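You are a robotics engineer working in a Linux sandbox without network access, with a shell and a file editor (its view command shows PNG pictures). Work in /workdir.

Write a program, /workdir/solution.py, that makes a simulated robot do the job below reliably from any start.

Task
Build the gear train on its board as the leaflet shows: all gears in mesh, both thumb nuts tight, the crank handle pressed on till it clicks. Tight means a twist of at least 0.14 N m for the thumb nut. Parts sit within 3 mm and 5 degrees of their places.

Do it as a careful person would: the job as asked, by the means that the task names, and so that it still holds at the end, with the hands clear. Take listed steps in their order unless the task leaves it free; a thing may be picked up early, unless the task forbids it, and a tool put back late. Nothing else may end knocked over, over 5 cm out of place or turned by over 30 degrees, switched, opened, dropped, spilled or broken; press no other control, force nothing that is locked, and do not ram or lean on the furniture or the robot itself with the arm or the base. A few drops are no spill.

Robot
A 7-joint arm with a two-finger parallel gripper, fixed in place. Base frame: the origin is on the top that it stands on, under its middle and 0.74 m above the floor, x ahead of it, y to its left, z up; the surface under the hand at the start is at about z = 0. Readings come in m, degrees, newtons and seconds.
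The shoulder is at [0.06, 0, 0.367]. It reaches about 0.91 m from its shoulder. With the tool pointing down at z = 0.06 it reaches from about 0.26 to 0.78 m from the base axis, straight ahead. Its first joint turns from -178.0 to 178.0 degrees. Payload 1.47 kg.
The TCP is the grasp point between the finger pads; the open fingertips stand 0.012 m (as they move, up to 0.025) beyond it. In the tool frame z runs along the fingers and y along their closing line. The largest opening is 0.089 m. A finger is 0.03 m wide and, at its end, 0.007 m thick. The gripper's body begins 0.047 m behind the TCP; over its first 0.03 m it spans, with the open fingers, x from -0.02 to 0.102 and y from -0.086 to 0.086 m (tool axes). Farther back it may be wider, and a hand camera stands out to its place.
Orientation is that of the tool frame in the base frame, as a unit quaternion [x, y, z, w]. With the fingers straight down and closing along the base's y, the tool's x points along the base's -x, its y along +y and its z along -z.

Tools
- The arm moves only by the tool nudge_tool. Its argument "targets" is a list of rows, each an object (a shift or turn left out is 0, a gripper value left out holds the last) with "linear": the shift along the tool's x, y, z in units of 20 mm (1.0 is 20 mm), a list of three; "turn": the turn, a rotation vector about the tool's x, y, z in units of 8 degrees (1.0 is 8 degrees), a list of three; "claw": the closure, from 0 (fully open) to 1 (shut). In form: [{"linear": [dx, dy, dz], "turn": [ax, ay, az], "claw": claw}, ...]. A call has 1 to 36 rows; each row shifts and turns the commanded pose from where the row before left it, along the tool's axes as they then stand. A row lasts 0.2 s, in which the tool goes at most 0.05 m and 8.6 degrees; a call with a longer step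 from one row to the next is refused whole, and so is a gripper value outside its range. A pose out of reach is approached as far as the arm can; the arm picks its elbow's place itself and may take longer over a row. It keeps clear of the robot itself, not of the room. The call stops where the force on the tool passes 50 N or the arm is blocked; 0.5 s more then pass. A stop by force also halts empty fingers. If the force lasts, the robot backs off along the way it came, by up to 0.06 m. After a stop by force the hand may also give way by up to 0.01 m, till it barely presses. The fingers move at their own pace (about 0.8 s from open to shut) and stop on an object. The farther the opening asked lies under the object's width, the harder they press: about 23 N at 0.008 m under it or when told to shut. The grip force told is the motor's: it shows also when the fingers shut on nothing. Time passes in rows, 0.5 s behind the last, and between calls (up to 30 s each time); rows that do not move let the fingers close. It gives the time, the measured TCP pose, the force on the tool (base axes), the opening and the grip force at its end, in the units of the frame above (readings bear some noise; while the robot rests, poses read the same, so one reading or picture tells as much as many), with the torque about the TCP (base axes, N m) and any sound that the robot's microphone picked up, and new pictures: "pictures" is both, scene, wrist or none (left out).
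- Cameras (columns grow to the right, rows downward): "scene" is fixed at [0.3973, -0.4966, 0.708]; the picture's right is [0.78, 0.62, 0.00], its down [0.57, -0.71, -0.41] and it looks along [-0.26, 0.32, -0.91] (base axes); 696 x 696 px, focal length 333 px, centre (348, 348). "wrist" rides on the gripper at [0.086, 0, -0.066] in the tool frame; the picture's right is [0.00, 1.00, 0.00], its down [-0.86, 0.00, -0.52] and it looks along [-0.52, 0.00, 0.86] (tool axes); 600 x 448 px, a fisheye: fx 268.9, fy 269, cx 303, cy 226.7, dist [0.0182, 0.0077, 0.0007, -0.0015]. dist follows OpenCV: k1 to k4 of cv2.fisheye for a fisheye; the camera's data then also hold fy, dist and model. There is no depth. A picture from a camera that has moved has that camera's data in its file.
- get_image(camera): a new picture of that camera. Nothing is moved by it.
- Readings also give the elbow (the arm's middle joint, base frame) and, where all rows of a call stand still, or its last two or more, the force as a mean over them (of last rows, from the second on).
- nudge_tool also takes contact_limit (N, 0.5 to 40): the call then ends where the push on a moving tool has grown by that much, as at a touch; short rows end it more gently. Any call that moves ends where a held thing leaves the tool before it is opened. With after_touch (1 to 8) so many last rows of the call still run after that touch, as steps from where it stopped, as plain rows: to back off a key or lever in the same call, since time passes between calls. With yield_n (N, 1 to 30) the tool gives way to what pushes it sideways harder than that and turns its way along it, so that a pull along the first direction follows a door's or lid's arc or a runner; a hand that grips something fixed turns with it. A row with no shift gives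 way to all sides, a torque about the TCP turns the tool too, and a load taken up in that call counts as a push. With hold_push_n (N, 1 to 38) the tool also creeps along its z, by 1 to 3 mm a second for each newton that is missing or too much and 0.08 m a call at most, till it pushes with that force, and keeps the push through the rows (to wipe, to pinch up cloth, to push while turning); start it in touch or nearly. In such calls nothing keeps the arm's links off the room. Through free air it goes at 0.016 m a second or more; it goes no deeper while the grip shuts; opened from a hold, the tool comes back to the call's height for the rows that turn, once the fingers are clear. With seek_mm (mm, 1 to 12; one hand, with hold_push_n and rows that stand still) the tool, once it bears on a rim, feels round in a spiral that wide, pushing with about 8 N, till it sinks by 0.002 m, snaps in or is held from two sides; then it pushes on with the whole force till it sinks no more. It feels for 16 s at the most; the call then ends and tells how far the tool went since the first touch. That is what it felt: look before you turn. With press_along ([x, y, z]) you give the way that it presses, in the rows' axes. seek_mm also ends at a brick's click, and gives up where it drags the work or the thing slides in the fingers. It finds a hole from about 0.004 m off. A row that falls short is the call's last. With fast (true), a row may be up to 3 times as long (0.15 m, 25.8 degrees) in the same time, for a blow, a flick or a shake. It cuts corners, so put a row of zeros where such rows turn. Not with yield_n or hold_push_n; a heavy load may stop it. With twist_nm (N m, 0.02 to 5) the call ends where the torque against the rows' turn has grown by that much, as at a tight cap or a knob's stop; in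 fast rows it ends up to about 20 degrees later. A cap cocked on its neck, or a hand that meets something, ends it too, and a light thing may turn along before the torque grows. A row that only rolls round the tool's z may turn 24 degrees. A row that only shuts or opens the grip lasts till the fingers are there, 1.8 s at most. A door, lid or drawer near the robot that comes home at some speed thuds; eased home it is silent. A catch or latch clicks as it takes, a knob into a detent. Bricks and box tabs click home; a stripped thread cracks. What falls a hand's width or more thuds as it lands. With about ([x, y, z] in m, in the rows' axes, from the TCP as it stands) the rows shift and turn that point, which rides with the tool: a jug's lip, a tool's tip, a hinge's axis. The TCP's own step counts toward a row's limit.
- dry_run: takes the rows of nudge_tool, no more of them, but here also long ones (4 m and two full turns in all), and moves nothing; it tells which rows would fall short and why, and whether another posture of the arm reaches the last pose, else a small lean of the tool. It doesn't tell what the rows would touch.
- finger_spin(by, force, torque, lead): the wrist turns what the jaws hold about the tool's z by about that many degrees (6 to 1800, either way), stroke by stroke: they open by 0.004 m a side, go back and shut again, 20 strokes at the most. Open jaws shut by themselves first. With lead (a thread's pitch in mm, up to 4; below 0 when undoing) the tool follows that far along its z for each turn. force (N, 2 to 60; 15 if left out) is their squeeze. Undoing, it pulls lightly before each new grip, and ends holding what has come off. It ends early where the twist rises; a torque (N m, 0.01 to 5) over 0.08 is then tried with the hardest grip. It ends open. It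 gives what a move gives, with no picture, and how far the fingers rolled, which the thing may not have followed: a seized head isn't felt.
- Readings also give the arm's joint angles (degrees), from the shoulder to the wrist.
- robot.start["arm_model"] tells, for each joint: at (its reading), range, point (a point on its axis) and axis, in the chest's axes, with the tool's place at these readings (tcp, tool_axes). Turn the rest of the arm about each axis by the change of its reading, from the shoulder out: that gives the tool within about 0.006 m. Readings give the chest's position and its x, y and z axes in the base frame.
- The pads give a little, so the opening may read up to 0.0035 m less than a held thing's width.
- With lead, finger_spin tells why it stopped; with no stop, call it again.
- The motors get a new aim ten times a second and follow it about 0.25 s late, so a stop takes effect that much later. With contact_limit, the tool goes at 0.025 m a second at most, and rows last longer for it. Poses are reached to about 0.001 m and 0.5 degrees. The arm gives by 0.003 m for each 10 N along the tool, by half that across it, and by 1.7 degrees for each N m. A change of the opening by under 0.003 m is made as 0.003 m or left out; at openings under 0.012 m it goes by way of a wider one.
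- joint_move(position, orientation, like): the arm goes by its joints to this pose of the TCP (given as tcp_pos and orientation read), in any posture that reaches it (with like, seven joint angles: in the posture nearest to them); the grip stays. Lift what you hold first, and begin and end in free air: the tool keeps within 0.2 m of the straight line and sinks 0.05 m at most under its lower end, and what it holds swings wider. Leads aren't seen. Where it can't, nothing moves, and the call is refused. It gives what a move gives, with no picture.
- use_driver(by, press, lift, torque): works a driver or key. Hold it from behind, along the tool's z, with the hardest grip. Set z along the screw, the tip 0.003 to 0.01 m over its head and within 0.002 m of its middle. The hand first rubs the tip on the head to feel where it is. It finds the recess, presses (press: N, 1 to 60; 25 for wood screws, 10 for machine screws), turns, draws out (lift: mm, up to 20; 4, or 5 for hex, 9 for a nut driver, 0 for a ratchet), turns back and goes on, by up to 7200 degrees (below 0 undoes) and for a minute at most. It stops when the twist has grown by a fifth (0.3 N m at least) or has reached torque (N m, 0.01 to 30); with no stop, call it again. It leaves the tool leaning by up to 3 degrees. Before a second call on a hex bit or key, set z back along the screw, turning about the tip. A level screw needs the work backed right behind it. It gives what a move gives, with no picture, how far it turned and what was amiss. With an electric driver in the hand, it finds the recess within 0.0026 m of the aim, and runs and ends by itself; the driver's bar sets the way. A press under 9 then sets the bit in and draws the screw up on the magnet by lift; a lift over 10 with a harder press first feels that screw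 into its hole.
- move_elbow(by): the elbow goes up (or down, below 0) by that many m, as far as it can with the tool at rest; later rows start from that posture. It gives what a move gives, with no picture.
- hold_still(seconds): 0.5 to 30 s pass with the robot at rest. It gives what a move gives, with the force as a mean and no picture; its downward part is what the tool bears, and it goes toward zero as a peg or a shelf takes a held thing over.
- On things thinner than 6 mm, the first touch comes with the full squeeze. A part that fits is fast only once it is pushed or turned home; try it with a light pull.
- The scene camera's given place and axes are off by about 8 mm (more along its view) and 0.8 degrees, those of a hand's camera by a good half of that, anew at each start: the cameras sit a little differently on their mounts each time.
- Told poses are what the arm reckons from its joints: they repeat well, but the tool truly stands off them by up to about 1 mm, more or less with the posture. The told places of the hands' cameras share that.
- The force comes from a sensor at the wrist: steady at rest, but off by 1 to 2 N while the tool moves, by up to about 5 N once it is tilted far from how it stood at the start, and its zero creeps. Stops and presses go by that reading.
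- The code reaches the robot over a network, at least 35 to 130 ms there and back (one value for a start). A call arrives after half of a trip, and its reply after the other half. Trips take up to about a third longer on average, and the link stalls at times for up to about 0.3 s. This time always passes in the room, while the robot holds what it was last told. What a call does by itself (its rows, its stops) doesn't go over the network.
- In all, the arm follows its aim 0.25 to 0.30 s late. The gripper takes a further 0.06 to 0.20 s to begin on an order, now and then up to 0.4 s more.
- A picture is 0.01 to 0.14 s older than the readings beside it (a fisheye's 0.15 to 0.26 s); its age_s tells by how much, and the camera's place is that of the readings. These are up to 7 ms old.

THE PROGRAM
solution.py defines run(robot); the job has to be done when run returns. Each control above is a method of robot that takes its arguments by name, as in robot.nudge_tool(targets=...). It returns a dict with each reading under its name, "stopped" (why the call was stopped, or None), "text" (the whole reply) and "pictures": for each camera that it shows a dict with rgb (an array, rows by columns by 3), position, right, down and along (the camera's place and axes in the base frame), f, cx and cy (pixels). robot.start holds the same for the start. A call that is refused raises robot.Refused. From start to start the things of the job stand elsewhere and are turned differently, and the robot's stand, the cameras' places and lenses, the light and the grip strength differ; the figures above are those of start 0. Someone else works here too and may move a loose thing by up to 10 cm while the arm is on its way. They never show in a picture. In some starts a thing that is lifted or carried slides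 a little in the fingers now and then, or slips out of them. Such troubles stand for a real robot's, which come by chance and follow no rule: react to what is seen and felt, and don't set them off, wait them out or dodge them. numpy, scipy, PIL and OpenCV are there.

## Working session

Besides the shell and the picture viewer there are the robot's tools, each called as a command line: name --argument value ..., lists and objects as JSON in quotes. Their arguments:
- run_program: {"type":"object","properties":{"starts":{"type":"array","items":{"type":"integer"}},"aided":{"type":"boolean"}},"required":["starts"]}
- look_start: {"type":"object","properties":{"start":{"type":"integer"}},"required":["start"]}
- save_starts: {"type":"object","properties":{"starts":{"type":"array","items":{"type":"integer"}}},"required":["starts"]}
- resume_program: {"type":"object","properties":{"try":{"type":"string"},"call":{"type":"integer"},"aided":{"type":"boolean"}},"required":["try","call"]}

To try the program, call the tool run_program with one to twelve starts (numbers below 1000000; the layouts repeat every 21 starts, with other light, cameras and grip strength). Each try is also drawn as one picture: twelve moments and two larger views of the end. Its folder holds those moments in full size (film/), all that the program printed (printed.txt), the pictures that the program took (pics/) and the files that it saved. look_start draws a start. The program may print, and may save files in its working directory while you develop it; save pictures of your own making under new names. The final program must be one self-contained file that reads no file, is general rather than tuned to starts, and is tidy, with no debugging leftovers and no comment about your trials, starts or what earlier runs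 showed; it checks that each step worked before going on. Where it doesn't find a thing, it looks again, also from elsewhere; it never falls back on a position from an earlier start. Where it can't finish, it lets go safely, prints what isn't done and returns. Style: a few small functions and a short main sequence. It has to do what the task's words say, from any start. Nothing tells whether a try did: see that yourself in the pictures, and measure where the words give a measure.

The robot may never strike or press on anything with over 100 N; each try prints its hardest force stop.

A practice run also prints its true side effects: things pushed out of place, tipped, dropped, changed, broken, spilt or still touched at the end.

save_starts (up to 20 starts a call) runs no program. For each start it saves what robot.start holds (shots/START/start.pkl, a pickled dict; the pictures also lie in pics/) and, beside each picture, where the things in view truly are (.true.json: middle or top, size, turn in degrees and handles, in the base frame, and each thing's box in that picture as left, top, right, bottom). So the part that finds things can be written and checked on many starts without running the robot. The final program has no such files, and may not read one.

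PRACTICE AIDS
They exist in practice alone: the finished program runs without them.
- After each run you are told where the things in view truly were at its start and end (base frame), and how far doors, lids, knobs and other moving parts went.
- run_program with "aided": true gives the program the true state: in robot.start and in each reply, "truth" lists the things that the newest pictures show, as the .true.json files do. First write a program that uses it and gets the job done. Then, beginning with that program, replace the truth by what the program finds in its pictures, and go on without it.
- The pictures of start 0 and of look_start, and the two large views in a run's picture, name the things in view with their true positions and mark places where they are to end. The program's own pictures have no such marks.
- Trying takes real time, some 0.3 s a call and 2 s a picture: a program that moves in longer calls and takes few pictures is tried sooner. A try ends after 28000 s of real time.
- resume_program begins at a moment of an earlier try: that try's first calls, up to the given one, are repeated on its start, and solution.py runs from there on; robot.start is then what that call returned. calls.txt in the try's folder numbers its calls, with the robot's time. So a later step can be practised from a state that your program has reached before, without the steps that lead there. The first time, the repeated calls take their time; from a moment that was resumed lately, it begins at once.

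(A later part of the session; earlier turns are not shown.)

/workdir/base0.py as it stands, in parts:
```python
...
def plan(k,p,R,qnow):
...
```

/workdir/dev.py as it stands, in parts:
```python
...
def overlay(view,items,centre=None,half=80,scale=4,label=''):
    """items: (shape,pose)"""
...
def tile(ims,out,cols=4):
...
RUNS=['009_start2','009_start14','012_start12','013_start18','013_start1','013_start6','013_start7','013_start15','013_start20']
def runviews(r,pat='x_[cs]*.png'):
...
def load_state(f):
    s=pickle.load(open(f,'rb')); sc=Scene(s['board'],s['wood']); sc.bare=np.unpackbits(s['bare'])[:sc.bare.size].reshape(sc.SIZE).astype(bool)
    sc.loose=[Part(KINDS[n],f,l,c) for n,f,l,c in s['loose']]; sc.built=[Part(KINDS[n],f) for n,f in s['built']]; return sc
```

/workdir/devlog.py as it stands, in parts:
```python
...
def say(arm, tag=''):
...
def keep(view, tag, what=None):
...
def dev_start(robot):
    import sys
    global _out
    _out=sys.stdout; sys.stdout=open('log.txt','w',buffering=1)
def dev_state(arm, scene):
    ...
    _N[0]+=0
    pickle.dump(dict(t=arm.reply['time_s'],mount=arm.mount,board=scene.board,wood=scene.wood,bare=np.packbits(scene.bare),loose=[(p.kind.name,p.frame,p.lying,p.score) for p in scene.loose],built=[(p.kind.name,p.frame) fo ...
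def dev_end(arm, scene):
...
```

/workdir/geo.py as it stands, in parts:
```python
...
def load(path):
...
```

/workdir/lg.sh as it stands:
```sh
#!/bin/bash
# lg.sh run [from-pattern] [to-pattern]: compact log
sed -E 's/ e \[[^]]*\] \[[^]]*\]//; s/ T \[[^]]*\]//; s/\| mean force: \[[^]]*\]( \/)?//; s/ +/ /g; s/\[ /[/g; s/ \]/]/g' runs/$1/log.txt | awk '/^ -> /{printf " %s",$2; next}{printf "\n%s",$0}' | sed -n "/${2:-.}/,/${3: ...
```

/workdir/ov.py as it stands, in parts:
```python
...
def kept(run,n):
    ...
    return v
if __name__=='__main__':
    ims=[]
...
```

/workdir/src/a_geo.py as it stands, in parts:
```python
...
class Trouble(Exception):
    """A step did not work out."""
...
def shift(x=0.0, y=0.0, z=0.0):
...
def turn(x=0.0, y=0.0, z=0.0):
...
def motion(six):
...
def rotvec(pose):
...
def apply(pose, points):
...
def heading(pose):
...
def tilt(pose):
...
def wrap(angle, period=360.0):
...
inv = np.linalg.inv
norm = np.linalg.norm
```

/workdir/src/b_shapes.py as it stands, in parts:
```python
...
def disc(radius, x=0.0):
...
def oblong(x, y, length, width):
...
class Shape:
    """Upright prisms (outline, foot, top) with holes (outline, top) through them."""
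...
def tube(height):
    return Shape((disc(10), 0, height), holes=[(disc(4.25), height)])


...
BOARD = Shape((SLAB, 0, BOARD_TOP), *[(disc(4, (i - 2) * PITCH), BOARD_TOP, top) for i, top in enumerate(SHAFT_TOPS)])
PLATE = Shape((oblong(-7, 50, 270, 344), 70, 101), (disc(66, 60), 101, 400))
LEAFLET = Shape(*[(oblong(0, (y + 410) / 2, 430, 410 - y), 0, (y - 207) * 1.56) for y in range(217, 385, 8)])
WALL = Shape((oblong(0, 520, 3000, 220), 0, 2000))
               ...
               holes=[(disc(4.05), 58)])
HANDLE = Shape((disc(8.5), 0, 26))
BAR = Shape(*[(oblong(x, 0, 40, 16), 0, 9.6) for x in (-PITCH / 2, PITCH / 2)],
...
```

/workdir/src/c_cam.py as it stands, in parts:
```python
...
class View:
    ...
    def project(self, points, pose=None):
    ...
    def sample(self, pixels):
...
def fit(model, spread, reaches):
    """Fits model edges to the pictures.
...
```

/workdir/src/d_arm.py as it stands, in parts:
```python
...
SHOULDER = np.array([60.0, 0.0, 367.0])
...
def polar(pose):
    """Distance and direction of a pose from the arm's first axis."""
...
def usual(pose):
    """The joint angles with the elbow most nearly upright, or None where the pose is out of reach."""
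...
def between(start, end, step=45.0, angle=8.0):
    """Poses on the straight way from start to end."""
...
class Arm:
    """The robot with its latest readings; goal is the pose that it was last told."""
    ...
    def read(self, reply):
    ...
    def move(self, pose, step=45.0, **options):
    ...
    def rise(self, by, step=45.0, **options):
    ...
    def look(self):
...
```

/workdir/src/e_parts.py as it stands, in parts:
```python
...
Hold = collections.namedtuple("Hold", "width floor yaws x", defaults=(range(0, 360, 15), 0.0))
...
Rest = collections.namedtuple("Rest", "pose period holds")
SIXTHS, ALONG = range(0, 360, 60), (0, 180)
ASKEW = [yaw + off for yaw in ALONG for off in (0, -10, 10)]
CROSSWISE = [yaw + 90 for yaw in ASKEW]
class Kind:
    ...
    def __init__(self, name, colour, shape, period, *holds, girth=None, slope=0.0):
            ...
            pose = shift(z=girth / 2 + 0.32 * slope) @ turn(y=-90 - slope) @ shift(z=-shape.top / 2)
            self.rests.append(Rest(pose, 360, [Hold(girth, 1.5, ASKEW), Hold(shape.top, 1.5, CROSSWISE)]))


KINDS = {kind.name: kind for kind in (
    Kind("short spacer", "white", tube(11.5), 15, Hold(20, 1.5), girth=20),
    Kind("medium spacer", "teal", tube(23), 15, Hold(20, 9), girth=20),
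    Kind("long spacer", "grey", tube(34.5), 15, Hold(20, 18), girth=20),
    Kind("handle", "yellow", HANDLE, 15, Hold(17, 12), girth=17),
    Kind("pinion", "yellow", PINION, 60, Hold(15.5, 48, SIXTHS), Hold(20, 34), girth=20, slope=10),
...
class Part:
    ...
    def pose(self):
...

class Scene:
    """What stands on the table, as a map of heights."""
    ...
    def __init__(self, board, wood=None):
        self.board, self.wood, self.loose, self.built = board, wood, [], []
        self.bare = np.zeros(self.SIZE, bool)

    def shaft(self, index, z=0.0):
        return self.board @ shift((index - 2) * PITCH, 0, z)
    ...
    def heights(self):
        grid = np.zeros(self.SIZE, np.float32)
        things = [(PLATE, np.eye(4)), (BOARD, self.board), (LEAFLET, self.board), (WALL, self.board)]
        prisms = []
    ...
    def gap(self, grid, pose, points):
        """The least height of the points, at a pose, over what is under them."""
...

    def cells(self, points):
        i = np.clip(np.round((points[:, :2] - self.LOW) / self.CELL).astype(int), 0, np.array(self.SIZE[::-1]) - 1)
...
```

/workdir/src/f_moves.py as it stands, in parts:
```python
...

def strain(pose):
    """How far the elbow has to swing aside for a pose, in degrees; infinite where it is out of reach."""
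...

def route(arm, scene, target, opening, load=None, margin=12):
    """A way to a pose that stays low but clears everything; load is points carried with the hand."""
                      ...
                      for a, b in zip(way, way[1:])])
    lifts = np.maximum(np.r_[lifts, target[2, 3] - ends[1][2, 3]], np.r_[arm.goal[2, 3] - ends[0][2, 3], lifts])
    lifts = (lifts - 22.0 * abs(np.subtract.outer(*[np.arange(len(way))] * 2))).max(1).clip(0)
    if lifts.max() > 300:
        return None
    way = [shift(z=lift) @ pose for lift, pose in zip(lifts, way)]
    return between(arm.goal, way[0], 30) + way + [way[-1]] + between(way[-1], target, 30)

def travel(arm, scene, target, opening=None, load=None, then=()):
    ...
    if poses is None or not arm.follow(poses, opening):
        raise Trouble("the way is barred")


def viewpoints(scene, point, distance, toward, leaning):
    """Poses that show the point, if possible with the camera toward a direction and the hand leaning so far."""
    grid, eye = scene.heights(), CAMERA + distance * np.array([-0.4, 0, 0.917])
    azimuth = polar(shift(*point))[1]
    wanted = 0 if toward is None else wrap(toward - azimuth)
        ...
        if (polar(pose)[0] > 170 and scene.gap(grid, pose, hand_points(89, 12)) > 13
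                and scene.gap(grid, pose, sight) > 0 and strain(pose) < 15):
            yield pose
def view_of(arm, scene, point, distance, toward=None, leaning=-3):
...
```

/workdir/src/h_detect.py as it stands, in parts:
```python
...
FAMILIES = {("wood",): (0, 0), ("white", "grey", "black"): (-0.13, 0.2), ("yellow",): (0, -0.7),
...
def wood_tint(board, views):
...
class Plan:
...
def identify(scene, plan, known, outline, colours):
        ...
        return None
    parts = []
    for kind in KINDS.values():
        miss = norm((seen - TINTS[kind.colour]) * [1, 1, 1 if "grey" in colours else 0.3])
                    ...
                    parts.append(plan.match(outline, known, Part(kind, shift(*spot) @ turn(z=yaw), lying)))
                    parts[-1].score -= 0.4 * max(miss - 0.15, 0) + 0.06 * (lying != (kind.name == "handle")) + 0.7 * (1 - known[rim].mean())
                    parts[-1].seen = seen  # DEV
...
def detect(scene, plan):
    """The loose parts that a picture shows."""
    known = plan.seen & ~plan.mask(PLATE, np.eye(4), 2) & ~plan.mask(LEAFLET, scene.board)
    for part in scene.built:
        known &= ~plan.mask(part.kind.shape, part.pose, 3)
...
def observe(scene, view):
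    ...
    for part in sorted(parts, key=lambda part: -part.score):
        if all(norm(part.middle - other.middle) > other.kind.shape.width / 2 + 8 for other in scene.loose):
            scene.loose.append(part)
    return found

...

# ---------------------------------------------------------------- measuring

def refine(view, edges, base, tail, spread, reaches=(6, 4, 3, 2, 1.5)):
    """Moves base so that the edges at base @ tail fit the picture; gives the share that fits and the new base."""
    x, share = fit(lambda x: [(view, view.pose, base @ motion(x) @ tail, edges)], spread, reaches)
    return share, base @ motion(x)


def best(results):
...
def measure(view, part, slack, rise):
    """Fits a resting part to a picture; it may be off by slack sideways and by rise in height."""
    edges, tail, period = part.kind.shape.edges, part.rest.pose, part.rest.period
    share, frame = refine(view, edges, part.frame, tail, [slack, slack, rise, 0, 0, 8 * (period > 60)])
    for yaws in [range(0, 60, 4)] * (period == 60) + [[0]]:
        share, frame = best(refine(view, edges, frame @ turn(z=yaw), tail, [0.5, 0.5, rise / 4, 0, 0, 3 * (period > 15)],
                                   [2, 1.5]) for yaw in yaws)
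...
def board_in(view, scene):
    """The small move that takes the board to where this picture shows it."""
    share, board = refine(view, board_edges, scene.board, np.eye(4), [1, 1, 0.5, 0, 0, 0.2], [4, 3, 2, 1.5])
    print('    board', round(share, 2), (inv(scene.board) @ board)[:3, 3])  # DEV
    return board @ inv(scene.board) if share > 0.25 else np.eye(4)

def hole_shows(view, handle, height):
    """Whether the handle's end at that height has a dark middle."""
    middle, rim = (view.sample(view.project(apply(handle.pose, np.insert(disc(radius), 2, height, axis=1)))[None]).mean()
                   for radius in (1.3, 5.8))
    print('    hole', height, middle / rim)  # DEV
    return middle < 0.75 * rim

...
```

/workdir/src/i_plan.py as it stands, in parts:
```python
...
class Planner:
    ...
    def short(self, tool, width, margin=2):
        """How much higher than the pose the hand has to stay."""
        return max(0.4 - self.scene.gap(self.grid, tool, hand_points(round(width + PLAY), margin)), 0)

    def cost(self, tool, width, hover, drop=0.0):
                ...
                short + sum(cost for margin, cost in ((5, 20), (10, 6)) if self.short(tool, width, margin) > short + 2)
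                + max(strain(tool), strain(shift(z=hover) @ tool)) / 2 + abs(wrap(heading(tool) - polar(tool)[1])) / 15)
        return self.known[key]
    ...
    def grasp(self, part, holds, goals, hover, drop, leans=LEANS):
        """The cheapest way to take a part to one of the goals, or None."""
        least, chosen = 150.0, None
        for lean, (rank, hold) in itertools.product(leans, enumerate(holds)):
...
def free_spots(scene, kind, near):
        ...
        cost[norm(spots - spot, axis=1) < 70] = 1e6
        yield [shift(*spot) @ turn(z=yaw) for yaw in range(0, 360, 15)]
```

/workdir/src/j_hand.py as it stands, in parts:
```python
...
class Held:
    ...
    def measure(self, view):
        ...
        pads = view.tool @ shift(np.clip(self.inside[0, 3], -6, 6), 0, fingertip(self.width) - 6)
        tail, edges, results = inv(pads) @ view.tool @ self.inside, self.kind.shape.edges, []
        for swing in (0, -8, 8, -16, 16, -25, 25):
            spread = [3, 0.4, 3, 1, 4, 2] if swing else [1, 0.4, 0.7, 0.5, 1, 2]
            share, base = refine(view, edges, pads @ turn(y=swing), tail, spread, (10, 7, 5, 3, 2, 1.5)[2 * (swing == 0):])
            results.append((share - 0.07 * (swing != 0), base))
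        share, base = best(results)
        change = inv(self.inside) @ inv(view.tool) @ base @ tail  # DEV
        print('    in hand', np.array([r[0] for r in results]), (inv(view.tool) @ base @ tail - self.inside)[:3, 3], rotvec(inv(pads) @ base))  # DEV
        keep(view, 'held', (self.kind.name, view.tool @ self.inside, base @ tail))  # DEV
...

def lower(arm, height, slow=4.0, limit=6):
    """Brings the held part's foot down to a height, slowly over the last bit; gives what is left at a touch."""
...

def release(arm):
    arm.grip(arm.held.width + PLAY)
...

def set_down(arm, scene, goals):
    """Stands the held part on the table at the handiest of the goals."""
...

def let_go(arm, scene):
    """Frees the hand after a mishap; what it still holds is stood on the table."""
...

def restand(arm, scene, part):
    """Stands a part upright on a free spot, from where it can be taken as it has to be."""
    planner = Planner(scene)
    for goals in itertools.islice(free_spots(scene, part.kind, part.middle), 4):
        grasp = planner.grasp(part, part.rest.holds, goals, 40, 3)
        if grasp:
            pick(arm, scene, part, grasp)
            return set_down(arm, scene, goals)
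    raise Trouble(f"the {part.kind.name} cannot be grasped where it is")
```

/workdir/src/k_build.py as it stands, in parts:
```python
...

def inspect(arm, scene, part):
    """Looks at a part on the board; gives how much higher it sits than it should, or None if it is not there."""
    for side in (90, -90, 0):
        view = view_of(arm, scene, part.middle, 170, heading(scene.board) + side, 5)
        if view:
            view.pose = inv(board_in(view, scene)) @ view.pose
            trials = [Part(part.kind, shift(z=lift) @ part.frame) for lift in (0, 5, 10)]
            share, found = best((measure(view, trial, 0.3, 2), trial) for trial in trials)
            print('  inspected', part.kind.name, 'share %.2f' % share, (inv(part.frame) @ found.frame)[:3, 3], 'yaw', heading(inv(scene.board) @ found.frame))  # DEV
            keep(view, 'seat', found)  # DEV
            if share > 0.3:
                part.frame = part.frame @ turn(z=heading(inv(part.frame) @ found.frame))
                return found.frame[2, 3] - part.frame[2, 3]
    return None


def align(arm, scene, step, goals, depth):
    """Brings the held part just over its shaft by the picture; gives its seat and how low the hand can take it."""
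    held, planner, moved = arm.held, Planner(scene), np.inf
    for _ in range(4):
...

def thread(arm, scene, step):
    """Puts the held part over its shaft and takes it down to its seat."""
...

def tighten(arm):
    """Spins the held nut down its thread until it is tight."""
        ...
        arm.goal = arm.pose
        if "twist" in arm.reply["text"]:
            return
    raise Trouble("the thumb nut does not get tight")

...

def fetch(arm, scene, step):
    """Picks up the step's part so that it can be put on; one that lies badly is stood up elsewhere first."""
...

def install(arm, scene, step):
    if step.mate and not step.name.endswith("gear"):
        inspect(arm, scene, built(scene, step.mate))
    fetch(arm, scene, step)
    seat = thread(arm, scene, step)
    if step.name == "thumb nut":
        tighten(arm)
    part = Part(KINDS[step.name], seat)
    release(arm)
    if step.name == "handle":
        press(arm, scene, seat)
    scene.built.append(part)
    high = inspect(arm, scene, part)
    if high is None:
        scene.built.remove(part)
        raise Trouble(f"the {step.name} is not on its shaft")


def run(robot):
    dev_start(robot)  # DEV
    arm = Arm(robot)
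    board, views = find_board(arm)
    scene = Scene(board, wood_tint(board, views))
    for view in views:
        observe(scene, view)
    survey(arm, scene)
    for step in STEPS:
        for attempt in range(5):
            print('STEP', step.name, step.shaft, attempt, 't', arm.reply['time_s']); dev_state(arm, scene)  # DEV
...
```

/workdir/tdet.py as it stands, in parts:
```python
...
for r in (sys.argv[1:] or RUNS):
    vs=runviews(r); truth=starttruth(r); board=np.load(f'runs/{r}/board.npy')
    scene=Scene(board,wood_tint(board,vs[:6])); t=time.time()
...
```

View /workdir/v/a.png

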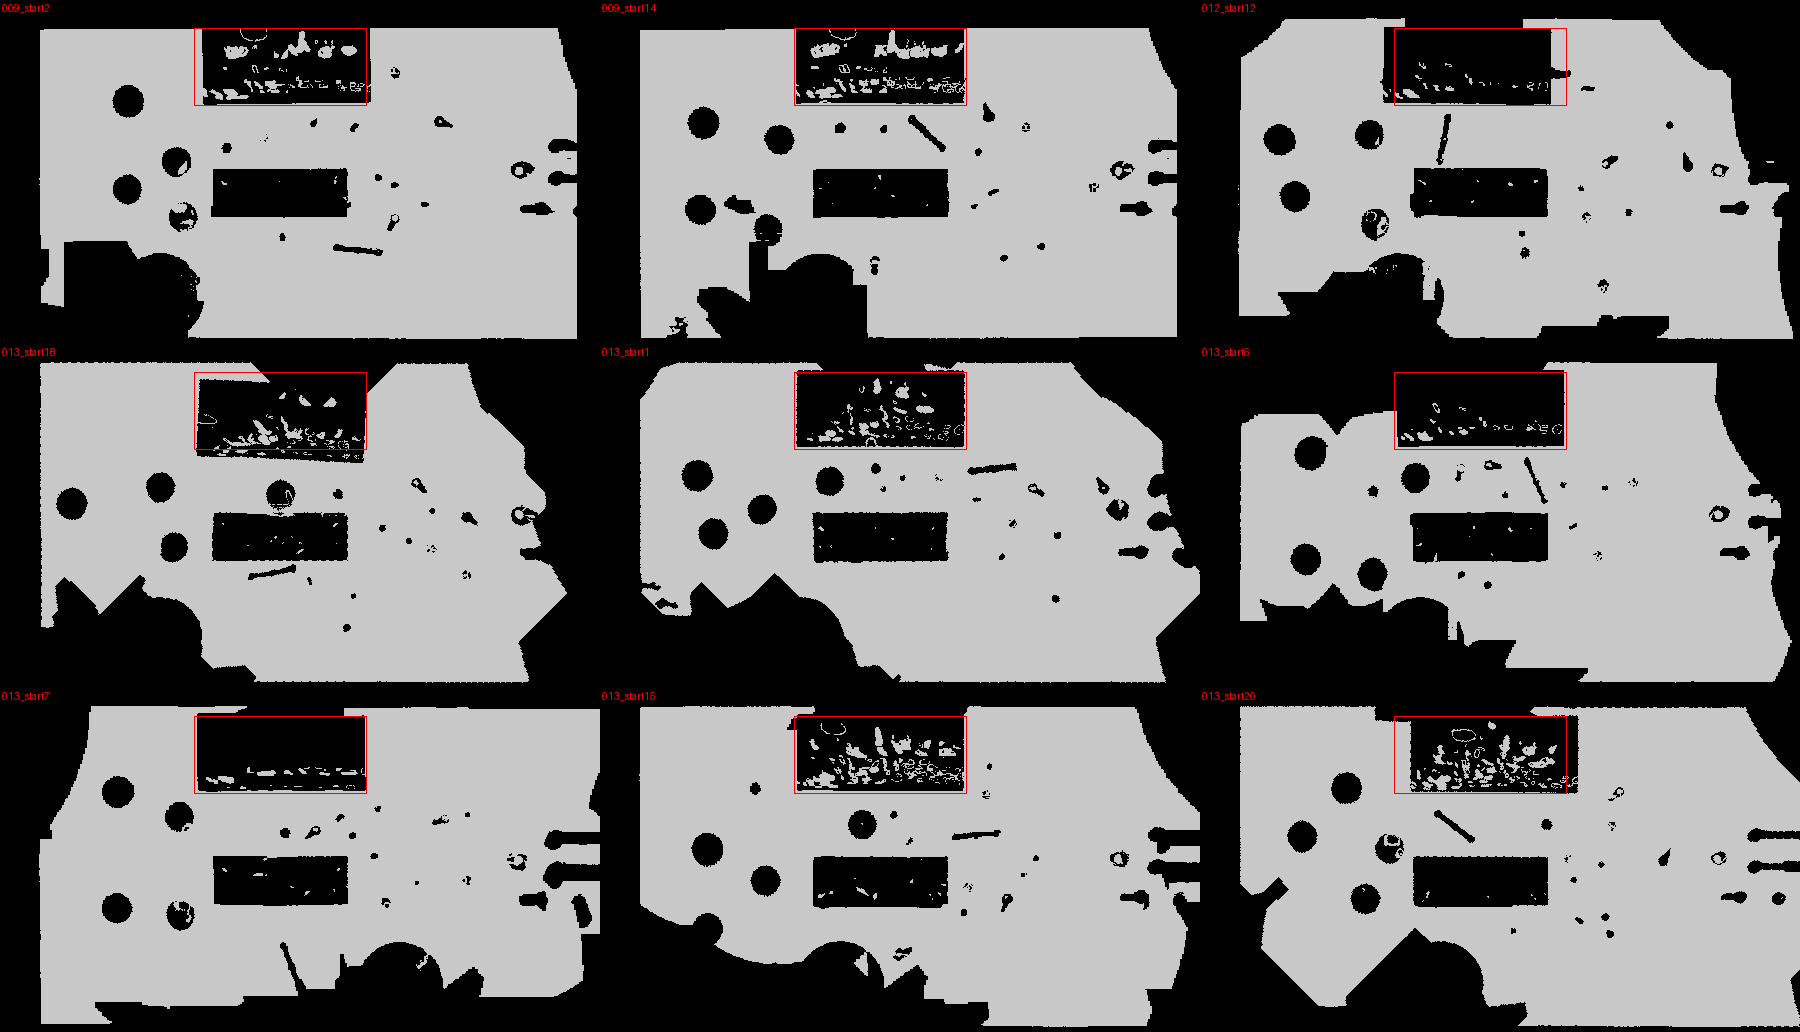

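```bash
cd /workdir
cat > t.py <<'EOF'
exec(open('ov.py').read().replace("__main__","x"))
h=kept('014_start2',112).what[1]; ims=[]
for n in (112,115,118,111,96,97,33,24):
    v=kept('014_start2',n); c=v.project(apply(h,HANDLE.middle)); ims.append(overlay(v,[],c,32,5,f'{v.name} eye {apply(inv(h),v.pose[:3,3]).round()}'))
tile(ims,'v/a.png',4)
EOF
python t.py
```

```text
(no output)
```

View /workdir/v/a.png

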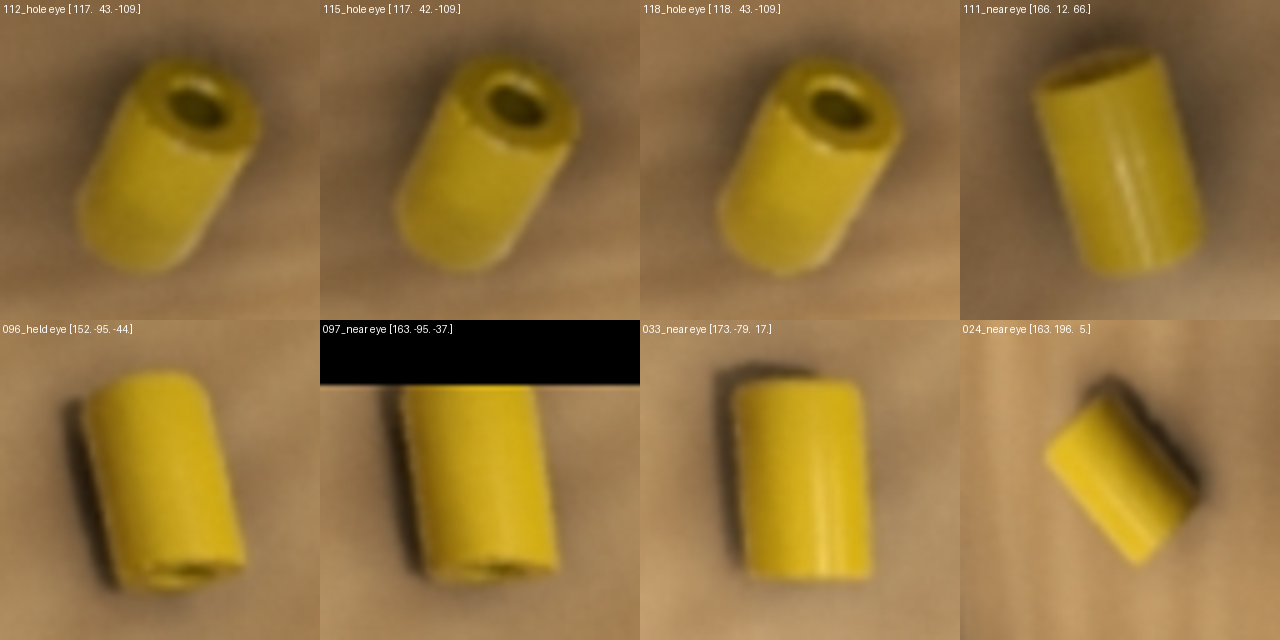

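```bash
cd /workdir; C=4 python ov.py 014_start2 27 32 36 87 112 45; 
```

```text
(no output)
```

View /workdir/v/a.png

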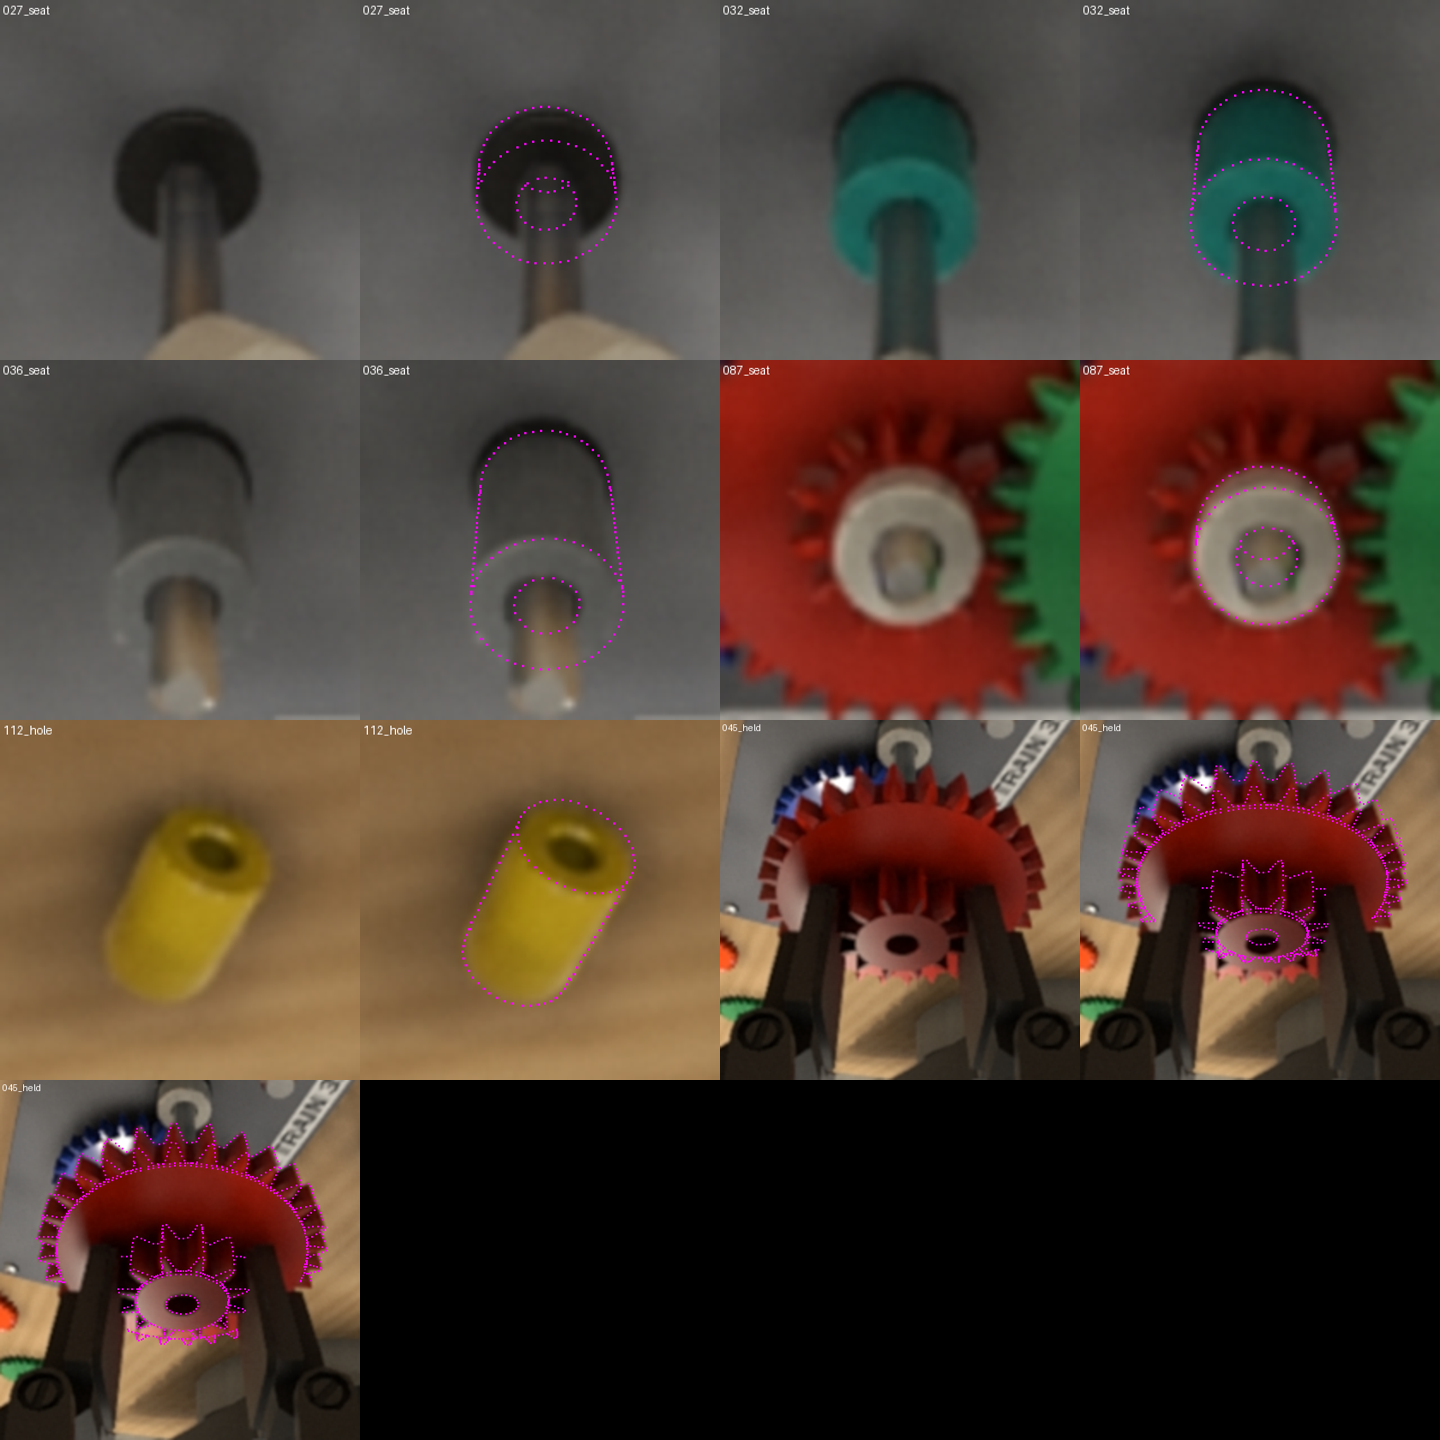

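```bash
cd /workdir; cat > ed.py <<'EOF'
def sub(path, *pairs):
    path='/workdir/src/'+path; s=open(path).read()
    for a,b in zip(pairs[::2],pairs[1::2]):
        assert s.count(a)==1,(path,s.count(a),a[:70])
        s=s.replace(a,b)
    open(path,'w').write(s)
def span(path, start, end, new):
    path='/workdir/src/'+path; s=open(path).read()
    a=s.index(start); b=s.index(end,a+1) if end else len(s)
    open(path,'w').write(s[:a]+new+s[b:])
EOF
python - <<'EOF'
from ed import *
sub('b_shapes.py',
"Shape((disc(10), 0, height), holes=[(disc(4.25), height)])","Shape((disc(9.75), 0.25, height - 0.25), holes=[(disc(4.3), height - 0.25)])",
"HANDLE = Shape((disc(8.5), 0, 26))","HANDLE = Shape((disc(8.25), 0.3, 25.7))",
"LEAFLET = Shape(*[(oblong(0, (y + 410) / 2, 430, 410 - y), 0, (y - 207) * 1.56) for y in range(217, 385, 8)])",
"LEAFLET = Shape(*[(oblong(0, (y + 198) / 2, 430, 198 - y), 0, (y + 14) * 1.66) for y in range(-4, 150, 8)])")
sub('e_parts.py',
"""            self.rests.append(Rest(pose, 360, [Hold(girth, 1.5, ASKEW), Hold(shape.top, 1.5, CROSSWISE)]))""",
"""            spots = [min(shape.top / 2 - room, 0) for room in (15, 23)] if shape.top > 20 else [0]
            self.rests.append(Rest(pose, 360, [Hold(girth, 1.5, ALONG, x) for x in spots]
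                                   + [Hold(girth, 1.5, ASKEW), Hold(shape.top, 1.5, CROSSWISE)]))""",
"""        self.bare = np.zeros(self.SIZE, bool)
""","""        self.bare = np.zeros(self.SIZE, bool)
        self.leaflets = [board @ shift(x, 185) for x in (-55, 55)]  # where it may be, until it has been measured
""",
"""(LEAFLET, self.board), (WALL, self.board)]""","""(WALL, self.board)] + [(LEAFLET, pose) for pose in self.leaflets]""",
"""        things = [(PLATE, np.eye(4)), (BOARD, self.board), ""","""        things = [(PLATE, np.eye(4)), (BOARD, self.board), """,
"""class Scene:""",'''def forearm_points(pose, joints):
    """Points on the underside of the wrist and the forearm."""
    wrist = pose @ turn(z=180 - joints[6]) @ shift(76, 0, -247) @ turn(y=-joints[5])
    ball = np.vstack([np.insert(disc(radius)[::4], 2, z, axis=1) for radius, z in ((60, -12), (45, -42), (20, -58))])
    return (apply(wrist, np.outer(np.linspace(0, -340, 12), [0, 0, 1]))[:, None] + ball).reshape(-1, 3)


class Scene:''',
"""    def cells(self""",'''    def arm_gap(self, grid, pose, joints):
        """The same for the forearm; the robot keeps clear of its own column."""
        points = forearm_points(pose, joints)
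        return self.gap(grid, np.eye(4), points[norm(points[:, :2] - SHOULDER[:2], axis=1) > 72])

    def cells(self''')
span('f_moves.py','def strain','def route','''def strain(scene, grid, pose):
    """How far the elbow has to swing aside for a pose; infinite where it is out of reach or the forearm lacks room."""
    joints = usual(pose) if abs(wrap(heading(pose) - polar(pose)[1])) < 152 else None
    return np.inf if joints is None or scene.arm_gap(grid, pose, joints) < 0 else abs(joints[2])


''')
sub('f_moves.py',
"""    lifts = np.maximum(np.r_[lifts, target[2, 3] - ends[1][2, 3]], np.r_[arm.goal[2, 3] - ends[0][2, 3], lifts])
""","""    lifts = np.maximum(np.r_[lifts, target[2, 3] - ends[1][2, 3]], np.r_[arm.goal[2, 3] - ends[0][2, 3], lifts])
    for i, pose in enumerate(way):
        joints = usual(shift(z=lifts[i]) @ pose)
        if joints is not None:
            lifts[i] += max(margin - scene.arm_gap(grid, shift(z=lifts[i]) @ pose, joints), 0)
""",
"return between(arm.goal, way[0], 30) + way + [way[-1]] +","return between(arm.goal, way[0], 30) + way + [way[-1]] * 2 +",
"""        raise Trouble("the way is barred")
""","""        raise Trouble("the way is barred")
    joints = usual(target)
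    if joints is not None and abs(arm.joints[2]) > abs(joints[2]) + 20:
        before = arm.joints  # DEV
        arm.read(arm.robot.move_elbow(by=0.25))
        print('    elbow', before.round(), arm.joints.round(), (inv(target) @ arm.pose)[:3, 3])  # DEV
""",
"and strain(pose) < 15)","and strain(scene, grid, pose) < 15)")
sub('i_plan.py',
"""                + max(strain(tool), strain(shift(z=hover) @ tool)) / 2 + abs(wrap(heading(tool) - polar(tool)[1])) / 15)""",
"""                + max(strain(self.scene, self.grid, shift(z=up) @ tool) for up in (short, hover)) / 2
                + abs(wrap(heading(tool) - polar(tool)[1])) / 15)""",
"round(width + PLAY), margin)), 0)","round(width + PLAY), margin)), 0)",
"least, chosen = 150.0, None","least, chosen = 200.0, None",
"""        yield [shift(*spot) @ turn(z=yaw) for yaw in range(0, 360, 15)]""","""        yield [shift(*spot) @ turn(z=yaw) for yaw in range(0, 360, 15)]""")
sub('h_detect.py',
" & ~plan.mask(LEAFLET, scene.board)\n","\n    if len(scene.leaflets) == 1:\n        known &= ~plan.mask(LEAFLET, scene.leaflets[0])\n",
"""    parts = []
    for kind in KINDS.values():""","""    mixed = 1 - np.isin(plan.family[blob > 0], (0, list(FAMILIES).index(colours))).mean()
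    flaw, parts = 0.7 * (1 - known[rim].mean()) + 1.5 * max(mixed - 0.22, 0), []
    for kind in KINDS.values():""",
"""0.4 * max(miss - 0.15, 0) + 0.06 * (lying != (kind.name == "handle")) + 0.7 * (1 - known[rim].mean())""",
"""flaw + 0.4 * max(miss - 0.15, 0) + 0.06 * (lying != (kind.name == "handle"))""",
"""        if all(norm(part.middle - other.middle) > other.kind.shape.width / 2 + 8 for other in scene.loose):
""","""        if all(norm(part.middle - other.middle) > other.kind.shape.width / 2 + 8
               or (part.kind is not other.kind and part.score > max(other.score - 0.1, 0.5)) for other in scene.loose):
""",
"# ---------------------------------------------------------------- measuring",'''def find_leaflet(scene):
    """Fits the leaflet's footprint to the place behind the board where no bare table was seen."""
    x, y = np.meshgrid(np.arange(-224, 225, 2.0), np.arange(-14, 160, 2.0))
    outside = np.float32(np.maximum(abs(x) - 210, -y) > 0)
    inside = np.float32(np.maximum(abs(x) - 210, -y) > -14) - outside
    x, y = np.meshgrid(np.arange(-334, 335, 2.0), np.arange(-114, 200, 2.0))
    results = []
    for frame in (scene.board @ shift(0, 222) @ turn(z=yaw) for yaw in range(-20, 21)):
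        bare = np.float32(scene.bare[scene.cells(apply(frame, np.c_[x.ravel(), y.ravel(), 0 * x.ravel()]))])
        score = cv2.matchTemplate(bare.reshape(x.shape), outside / outside.sum() - inside / inside.sum(), cv2.TM_CCORR)
        _, most, _, (column, row) = cv2.minMaxLoc(score)
        results.append((most, frame @ shift(2 * column - 110, 2 * row - 100)))
    score, pose = best(results)
    print('leaflet', score, (inv(scene.board) @ pose)[:2, 3], heading(inv(scene.board) @ pose))  # DEV
    if score > 0.4:
        scene.leaflets = [pose]


# ---------------------------------------------------------------- measuring''',
'''def refine(view, edges, base, tail, spread, reaches=(6, 4, 3, 2, 1.5)):
    """Moves base so that the edges at base @ tail fit the picture; gives the share that fits and the new base."""
    x, share = fit(lambda x: [(view, view.pose, base @ motion(x) @ tail, edges)], spread, reaches)
    return share, base @ motion(x)
''','''def refine(view, shape, base, tail, spread, reaches=(6, 4, 3, 2, 1.5)):
    """Moves base so that the shape at base @ tail fits the picture; gives the share that fits and the new base.

    Blur and chamfers change how large a thing looks, so the fit may swell the shape a little."""
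    def model(x):
        swell = shift(*shape.middle) @ np.diag([1 + x[6]] * 3 + [1]) @ shift(*-shape.middle)
        return [(view, view.pose, base @ motion(x) @ tail @ swell, shape.edges)]

    x, share = fit(model, [*spread, 0.25 / shape.radius], reaches)
    refine.swell = x[6] * shape.radius  # DEV
    return share, base @ motion(x)
''',
"edges, tail, period = part.kind.shape.edges,","shape, tail, period = part.kind.shape,",
"refine(view, edges, part.frame,","refine(view, shape, part.frame,",
"refine(view, edges, frame @","refine(view, shape, frame @",
"""    share, board = refine(view, board_edges, scene.board, np.eye(4), [1, 1, 0.5, 0, 0, 0.2], [4, 3, 2, 1.5])
    print('    board', round(share, 2), (inv(scene.board) @ board)[:3, 3])  # DEV
    return board @ inv(scene.board) if""","""    x, share = fit(lambda x: [(view, view.pose, scene.board @ motion(x), board_edges)], [1, 1, 0.5, 0, 0, 0.2], [4, 3, 2, 1.5])
    print('    board', round(share, 2), x[:3])  # DEV
    return scene.board @ motion(x) @ inv(scene.board) if""",
"""    middle, rim = (view.sample(view.project(apply(handle.pose, np.insert(disc(radius), 2, height, axis=1)))[None]).mean()
                   for radius in (1.3, 5.8))
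""","""    rings = [np.insert(disc(radius), 2, height, axis=1) for radius in (0.5, 1.5, 2.5, 5.5)]
    light = view.sample(view.project(apply(handle.pose, rings)))[..., :2].mean(-1)
    middle, rim = light[:3].min(), np.percentile(light[3], 30)
""","middle < 0.75 * rim","middle < 0.8 * rim")
sub('j_hand.py',
"tail, edges, results = inv(pads) @ view.tool @ self.inside, self.kind.shape.edges, []","tail, results = inv(pads) @ view.tool @ self.inside, []",
"spread = [3, 0.4, 3, 1, 4, 2] if swing else [1, 0.4, 0.7, 0.5, 1, 2]","spread = [1.5, 0.4, 1, 0.5, 4, 2] if swing else [0.7, 0.4, 0.4, 0.5, 0.5, 2]",
"refine(view, edges, pads","refine(view, self.kind.shape, pads",
"results.append((share - 0.07 * (swing != 0), base))","results.append((share - 0.1 * (swing != 0), base, refine.swell))",
"share, base = best(results)","share, base, swell = best(results)",
"rotvec(inv(pads) @ base))  # DEV","rotvec(inv(pads) @ base), 'swell %.2f' % swell, dev_truth(view, self.kind, base @ tail))  # DEV")
span('j_hand.py','def lower','def release','''def lower(arm, height, step=1.0):
    """Brings the held part's foot down to a height; gives what is left after a touch."""
    if (arm.pose @ arm.held.inside)[2, 3] > height:
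        arm.rise(height - (arm.pose @ arm.held.inside)[2, 3], step, contact_limit=5 + step)
    left = (arm.pose @ arm.held.inside)[2, 3] - height
    say(arm, '    lowered to %.1f, left %.1f' % (height, left))  # DEV
    arm.held.check(arm)
    return left


''')
span('j_hand.py','def set_down','def let_go','''def set_down(arm, scene, frames, lying=False):
    """Puts the held part on the table at the handiest of the frames."""
    held, planner = arm.held, Planner(scene)
    rest = held.kind.rests[lying].pose
    for height in (30, 15):
        cost, goal = planner.goal([frame @ rest for frame in frames], held.inside, held.width, 40, 20)
        if cost == np.inf:
            raise Trouble(f"the {held.kind.name} cannot be set down there")
        held.carry(arm, scene, goal, height, 0)
        if height == 30:
            held.measure(arm.look())
    lower(arm, goal[2, 3] + planner.short(goal @ inv(held.inside), held.width) - 0.3, 1.5)
    release(arm)
    scene.loose.append(Part(held.kind, goal @ inv(rest), lying, 0.9))


''')
span('j_hand.py','def restand',None,'''def restand(arm, scene, part):
    """Stands a part upright on a free spot; if it lies badly for that, it is laid there the right way first."""
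    planner, holds = Planner(scene), part.rest.holds
    spots = list(itertools.islice(free_spots(scene, part.kind, part.middle), 3))
    drop = 3 if part.kind.shape.top > 20 else 18
    for frames in spots:
        grasp = planner.grasp(part, holds[:2] if part.lying else holds, frames, 40, drop)
        if grasp:
            pick(arm, scene, part, grasp)
            return set_down(arm, scene, frames)
    for frames in spots * part.lying:
        handy = [frame for frame in frames[::2]
                 if planner.grasp(Part(part.kind, frame, True), holds[:2], frames, 40, drop, (-60, 30))]
        grasp = handy and planner.grasp(part, holds, [frame @ part.rest.pose for frame in handy], 40, 3)
        if grasp:
            pick(arm, scene, part, grasp)
            return set_down(arm, scene, handy, True)
    raise Trouble(f"the {part.kind.name} cannot be grasped where it is")


''')
span('k_build.py','def inspect','def align','''def inspect(arm, scene, part):
    """Looks at a part on the board; gives how well it was seen, and the part as it was seen."""
    results = [(0, part)]
    for side in (90, -90, 0):
        view = view_of(arm, scene, part.middle, 170, heading(scene.board) + side, 5)
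        if view:
            view.pose = inv(board_in(view, scene)) @ view.pose
            trials = [Part(part.kind, shift(z=lift) @ part.frame) for lift in (0, 5, 10)]
            results += [(measure(view, trial, 0.3, 1.5), trial) for trial in trials]
            results = [result for result in results if result[1].frame[2, 3] > part.frame[2, 3] - 2.5]
            share, found = best(results)
            print('  inspected', part.kind.name, 'share %.2f' % share, (inv(part.frame) @ found.frame)[:3, 3], 'yaw %.1f' % heading(inv(scene.board) @ found.frame), dev_truth(view, part.kind, found.pose))  # DEV
            keep(view, 'seat', found)  # DEV
            if share > 0.45:
                break
    return best(results)


''')
span('k_build.py','def thread','def tighten','''def enter(arm, scene, step):
    """Starts the held part onto its shaft; gives its seat and how low the hand can take it."""
    goals, depth = seats(scene, step)
    way = 2.5 if step.name == "thumb nut" else min(depth - 3, 8)
    for attempt in range(3):
        goal, short = align(arm, scene, step, goals, depth)
        height = goal[2, 3] + depth - way
        left = lower(arm, height)
        if left > 1.5 and attempt:
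            feel(arm, 4)
            left = (arm.pose @ arm.held.inside)[2, 3] - height
        if left < 1.5:
            return goal, goal[2, 3] + short
        arm.rise(8, 3)
    raise Trouble(f"the {step.name} does not go onto its shaft")


def slide_down(arm, step, height):
    """Takes the held part down its shaft, turning it to and fro where it catches; tells whether it got there."""
    lower(arm, height + (12 if step.name.endswith(("gear", "bar")) else 4), 2.5)
    for twist in (3, -6, 9, -12, 6):
        if lower(arm, height) < 1.5:
            return True
        if step.name in ("handle", "bridge bar"):
            break
        axis = shift(*(arm.pose @ arm.held.inside)[:3, 3])
        arm.move(axis @ turn(z=twist) @ inv(axis) @ arm.goal)
    return False


''')
span('k_build.py','def install','def run','''def install(arm, scene, step):
    """Does one step of the leaflet and checks it; a part that sits too high is taken up and put on again."""
    if step.mate and not step.name.endswith("gear"):
        mate = built(scene, step.mate)
        mate.frame = mate.frame @ turn(z=heading(inv(mate.frame) @ inspect(arm, scene, mate)[1].frame))
    fetch(arm, scene, step)
    for _ in range(3):
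        seat, height = enter(arm, scene, step)
        felt = tighten(arm) if step.name == "thumb nut" else slide_down(arm, step, height)
        release(arm)
        part = Part(KINDS[step.name], seat)
        scene.built.append(part)
        if step.name == "handle":
            felt = press(arm, scene, seat)
        share, found = inspect(arm, scene, part)
        if (share > 0.45 and found.frame[2, 3] < seat[2, 3] + 2.5) or (felt and share <= 0.45):
            part.frame = seat @ turn(z=heading(inv(seat) @ found.frame))
            return
        scene.built.remove(part)
        grasp = share > 0.45 and straight_grasp(scene, step, found)
        if not grasp:
            break
        pick(arm, scene, found, grasp)
    raise Trouble(f"the {step.name} is not in its place")


''')
span('k_build.py','def fetch','def install','''def straight_grasp(scene, step, part):
    """A grasp with which the part can go straight to its place, or None."""
    goals, depth = seats(scene, step)
    leans = [0] if step.name == "thumb nut" else [lean for lean in LEANS if abs(lean) <= 35]
    return Planner(scene).grasp(part, part.rest.holds[:1], goals, depth + 12, max(depth - 9, 0), leans)


def fetch(arm, scene, step):
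    """Picks up the step's part so that it can be put on; one that lies badly is stood up elsewhere first."""
    for _ in range(4):
        part = locate(arm, scene, KINDS[step.name])
        if part.lying and step.name == "handle":
            orient(arm, scene, part)
        grasp = not part.lying and straight_grasp(scene, step, part)
        if grasp:
            return pick(arm, scene, part, grasp)
        restand(arm, scene, part)
    raise Trouble(f"the {step.name} cannot be held the right way")


''')
sub('k_build.py','''        if "twist" in arm.reply["text"]:
            return
''','''        if "twist" in arm.reply["text"]:
            return True
''',"""    survey(arm, scene)
""","""    survey(arm, scene)
    find_leaflet(scene)
""")
s=open('devlog.py').read()
s=s.replace("board=scene.board,","board=scene.board,leaflets=scene.leaflets,")
s+='''def dev_truth(view, kind, pose):
    T=_robot.last_truth
    if not T: return ''
    T=T['things'] if isinstance(T,dict) else T
    c=apply(pose,kind.shape.middle)
    t=min(T,key=lambda t:norm(np.multiply(t['centre'],1000)-c))
    return 'TRUE-fit %s tilt %s/%.0f'%((view.tool[:3,:3].T@(np.multiply(t['centre'],1000)-c)).round(1),t['tilt'],tilt(pose))
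'''
s=s.replace("""    global _out
""","""    global _out,_robot
    class _R: last_truth=None
    _robot=_R(); _read=Arm.read
    def read(self,reply):
        if reply.get('truth'): _robot.last_truth=reply['truth']
        _read(self,reply)
    Arm.read=read
""")
open('devlog.py','w').write(s)
s=open('dev.py').read()
s=s.replace("for n,f in s['built']]; return sc","for n,f in s['built']]; sc.leaflets=s.get('leaflets',[sc.board@shift(16,222)]); return sc")
open('dev.py','w').write(s)
EOF
cat > t.py <<'EOF'
exec(open('ov.py').read().replace("__main__","x"))
for r in RUNS:
    vs=runviews(r); board=np.load(f'runs/{r}/board.npy'); sc=Scene(board,wood_tint(board,vs[:6]))
    for v in vs:
        pl=Plan(sc,v); sc.bare[sc.cells(pl.points[pl.seen&(pl.family==0)])]=True
    print(r,end=' '); find_leaflet(sc)
sc=load_state('runs/014_start2/state_1172.pkl'); pl=Planner(sc)
h=Part(KINDS['handle'],shift(424,-483)@turn(z=143),True)
for fr in itertools.islice(free_spots(sc,h.kind,h.middle),2):
    t=time.time(); print(fr[0][:2,3]); pl.grasp(h,h.rest.holds[:2],fr,40,3); print(time.time()-t)
sc.loose=[]; pl=Planner(sc)
for r in (250,300,350,400,450,500,550,600,650):
    print(r,[''.join('#' if pl.cost(shift(60+r*.2,-r*.98)@hold_pose(h.rest.holds[0],-78.5+roll,lean),17,40)<200 else '.' for roll in range(-180,180,15)) for lean in (-60,-55,30,35)])
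EOF
python t.py
```

```text
009_start2 leaflet 0.8911055326461792 [ 15.96 224.28] 1.0
009_start14 leaflet 0.8853796124458313 [  0. 224.] 7.902320503638165e-18
012_start12 leaflet 0.8452326059341431 [-33.99 222.59] -0.9999999999999998
013_start18 leaflet 0.8347920775413513 [ -0.98 194.02] -1.9999999999999964
013_start1 leaflet 0.9032776951789856 [  0. 226.] 1.3787570425592721e-15
013_start6 leaflet 0.8433773517608643 [ -2. 226.] 2.0053652342270426e-17
013_start7 leaflet 0.8761977553367615 [  2. 226.] 5.873673584873841e-17
013_start15 leaflet 0.8586779832839966 [  2. 226.] 1.513060213568256e-17
013_start20 leaflet 0.8396158218383789 [ 36. 222.] -5.438841512262011e-15
[ 399.41 -339.41]
    grasp cost 200 None
0.08004164695739746
[ 110.17 -477.37]
    grasp cost 200 None
0.009203195571899414
250 ['........................', '........................', '...###########.......#..', '...###########.......#..']
300 ['........................', '........................', '..############........#.', '..############........#.']
350 ['........................', '........................', '..###########.........#.', '..###########.........#.']
400 ['........................', '........................', '..############........#.', '..############..........']
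450 ['........................', '........................', '..##############........', '..#############.........']
500 ['........................', '........................', '..################......', '..################......']
550 ['........................', '........................', '..#################.....', '..#################.....']
600 ['........................', '........................', '..########.....#######..', '..#######.......#####...']
650 ['........................', '........................', '..######.........######.', '..######.........######.']
```

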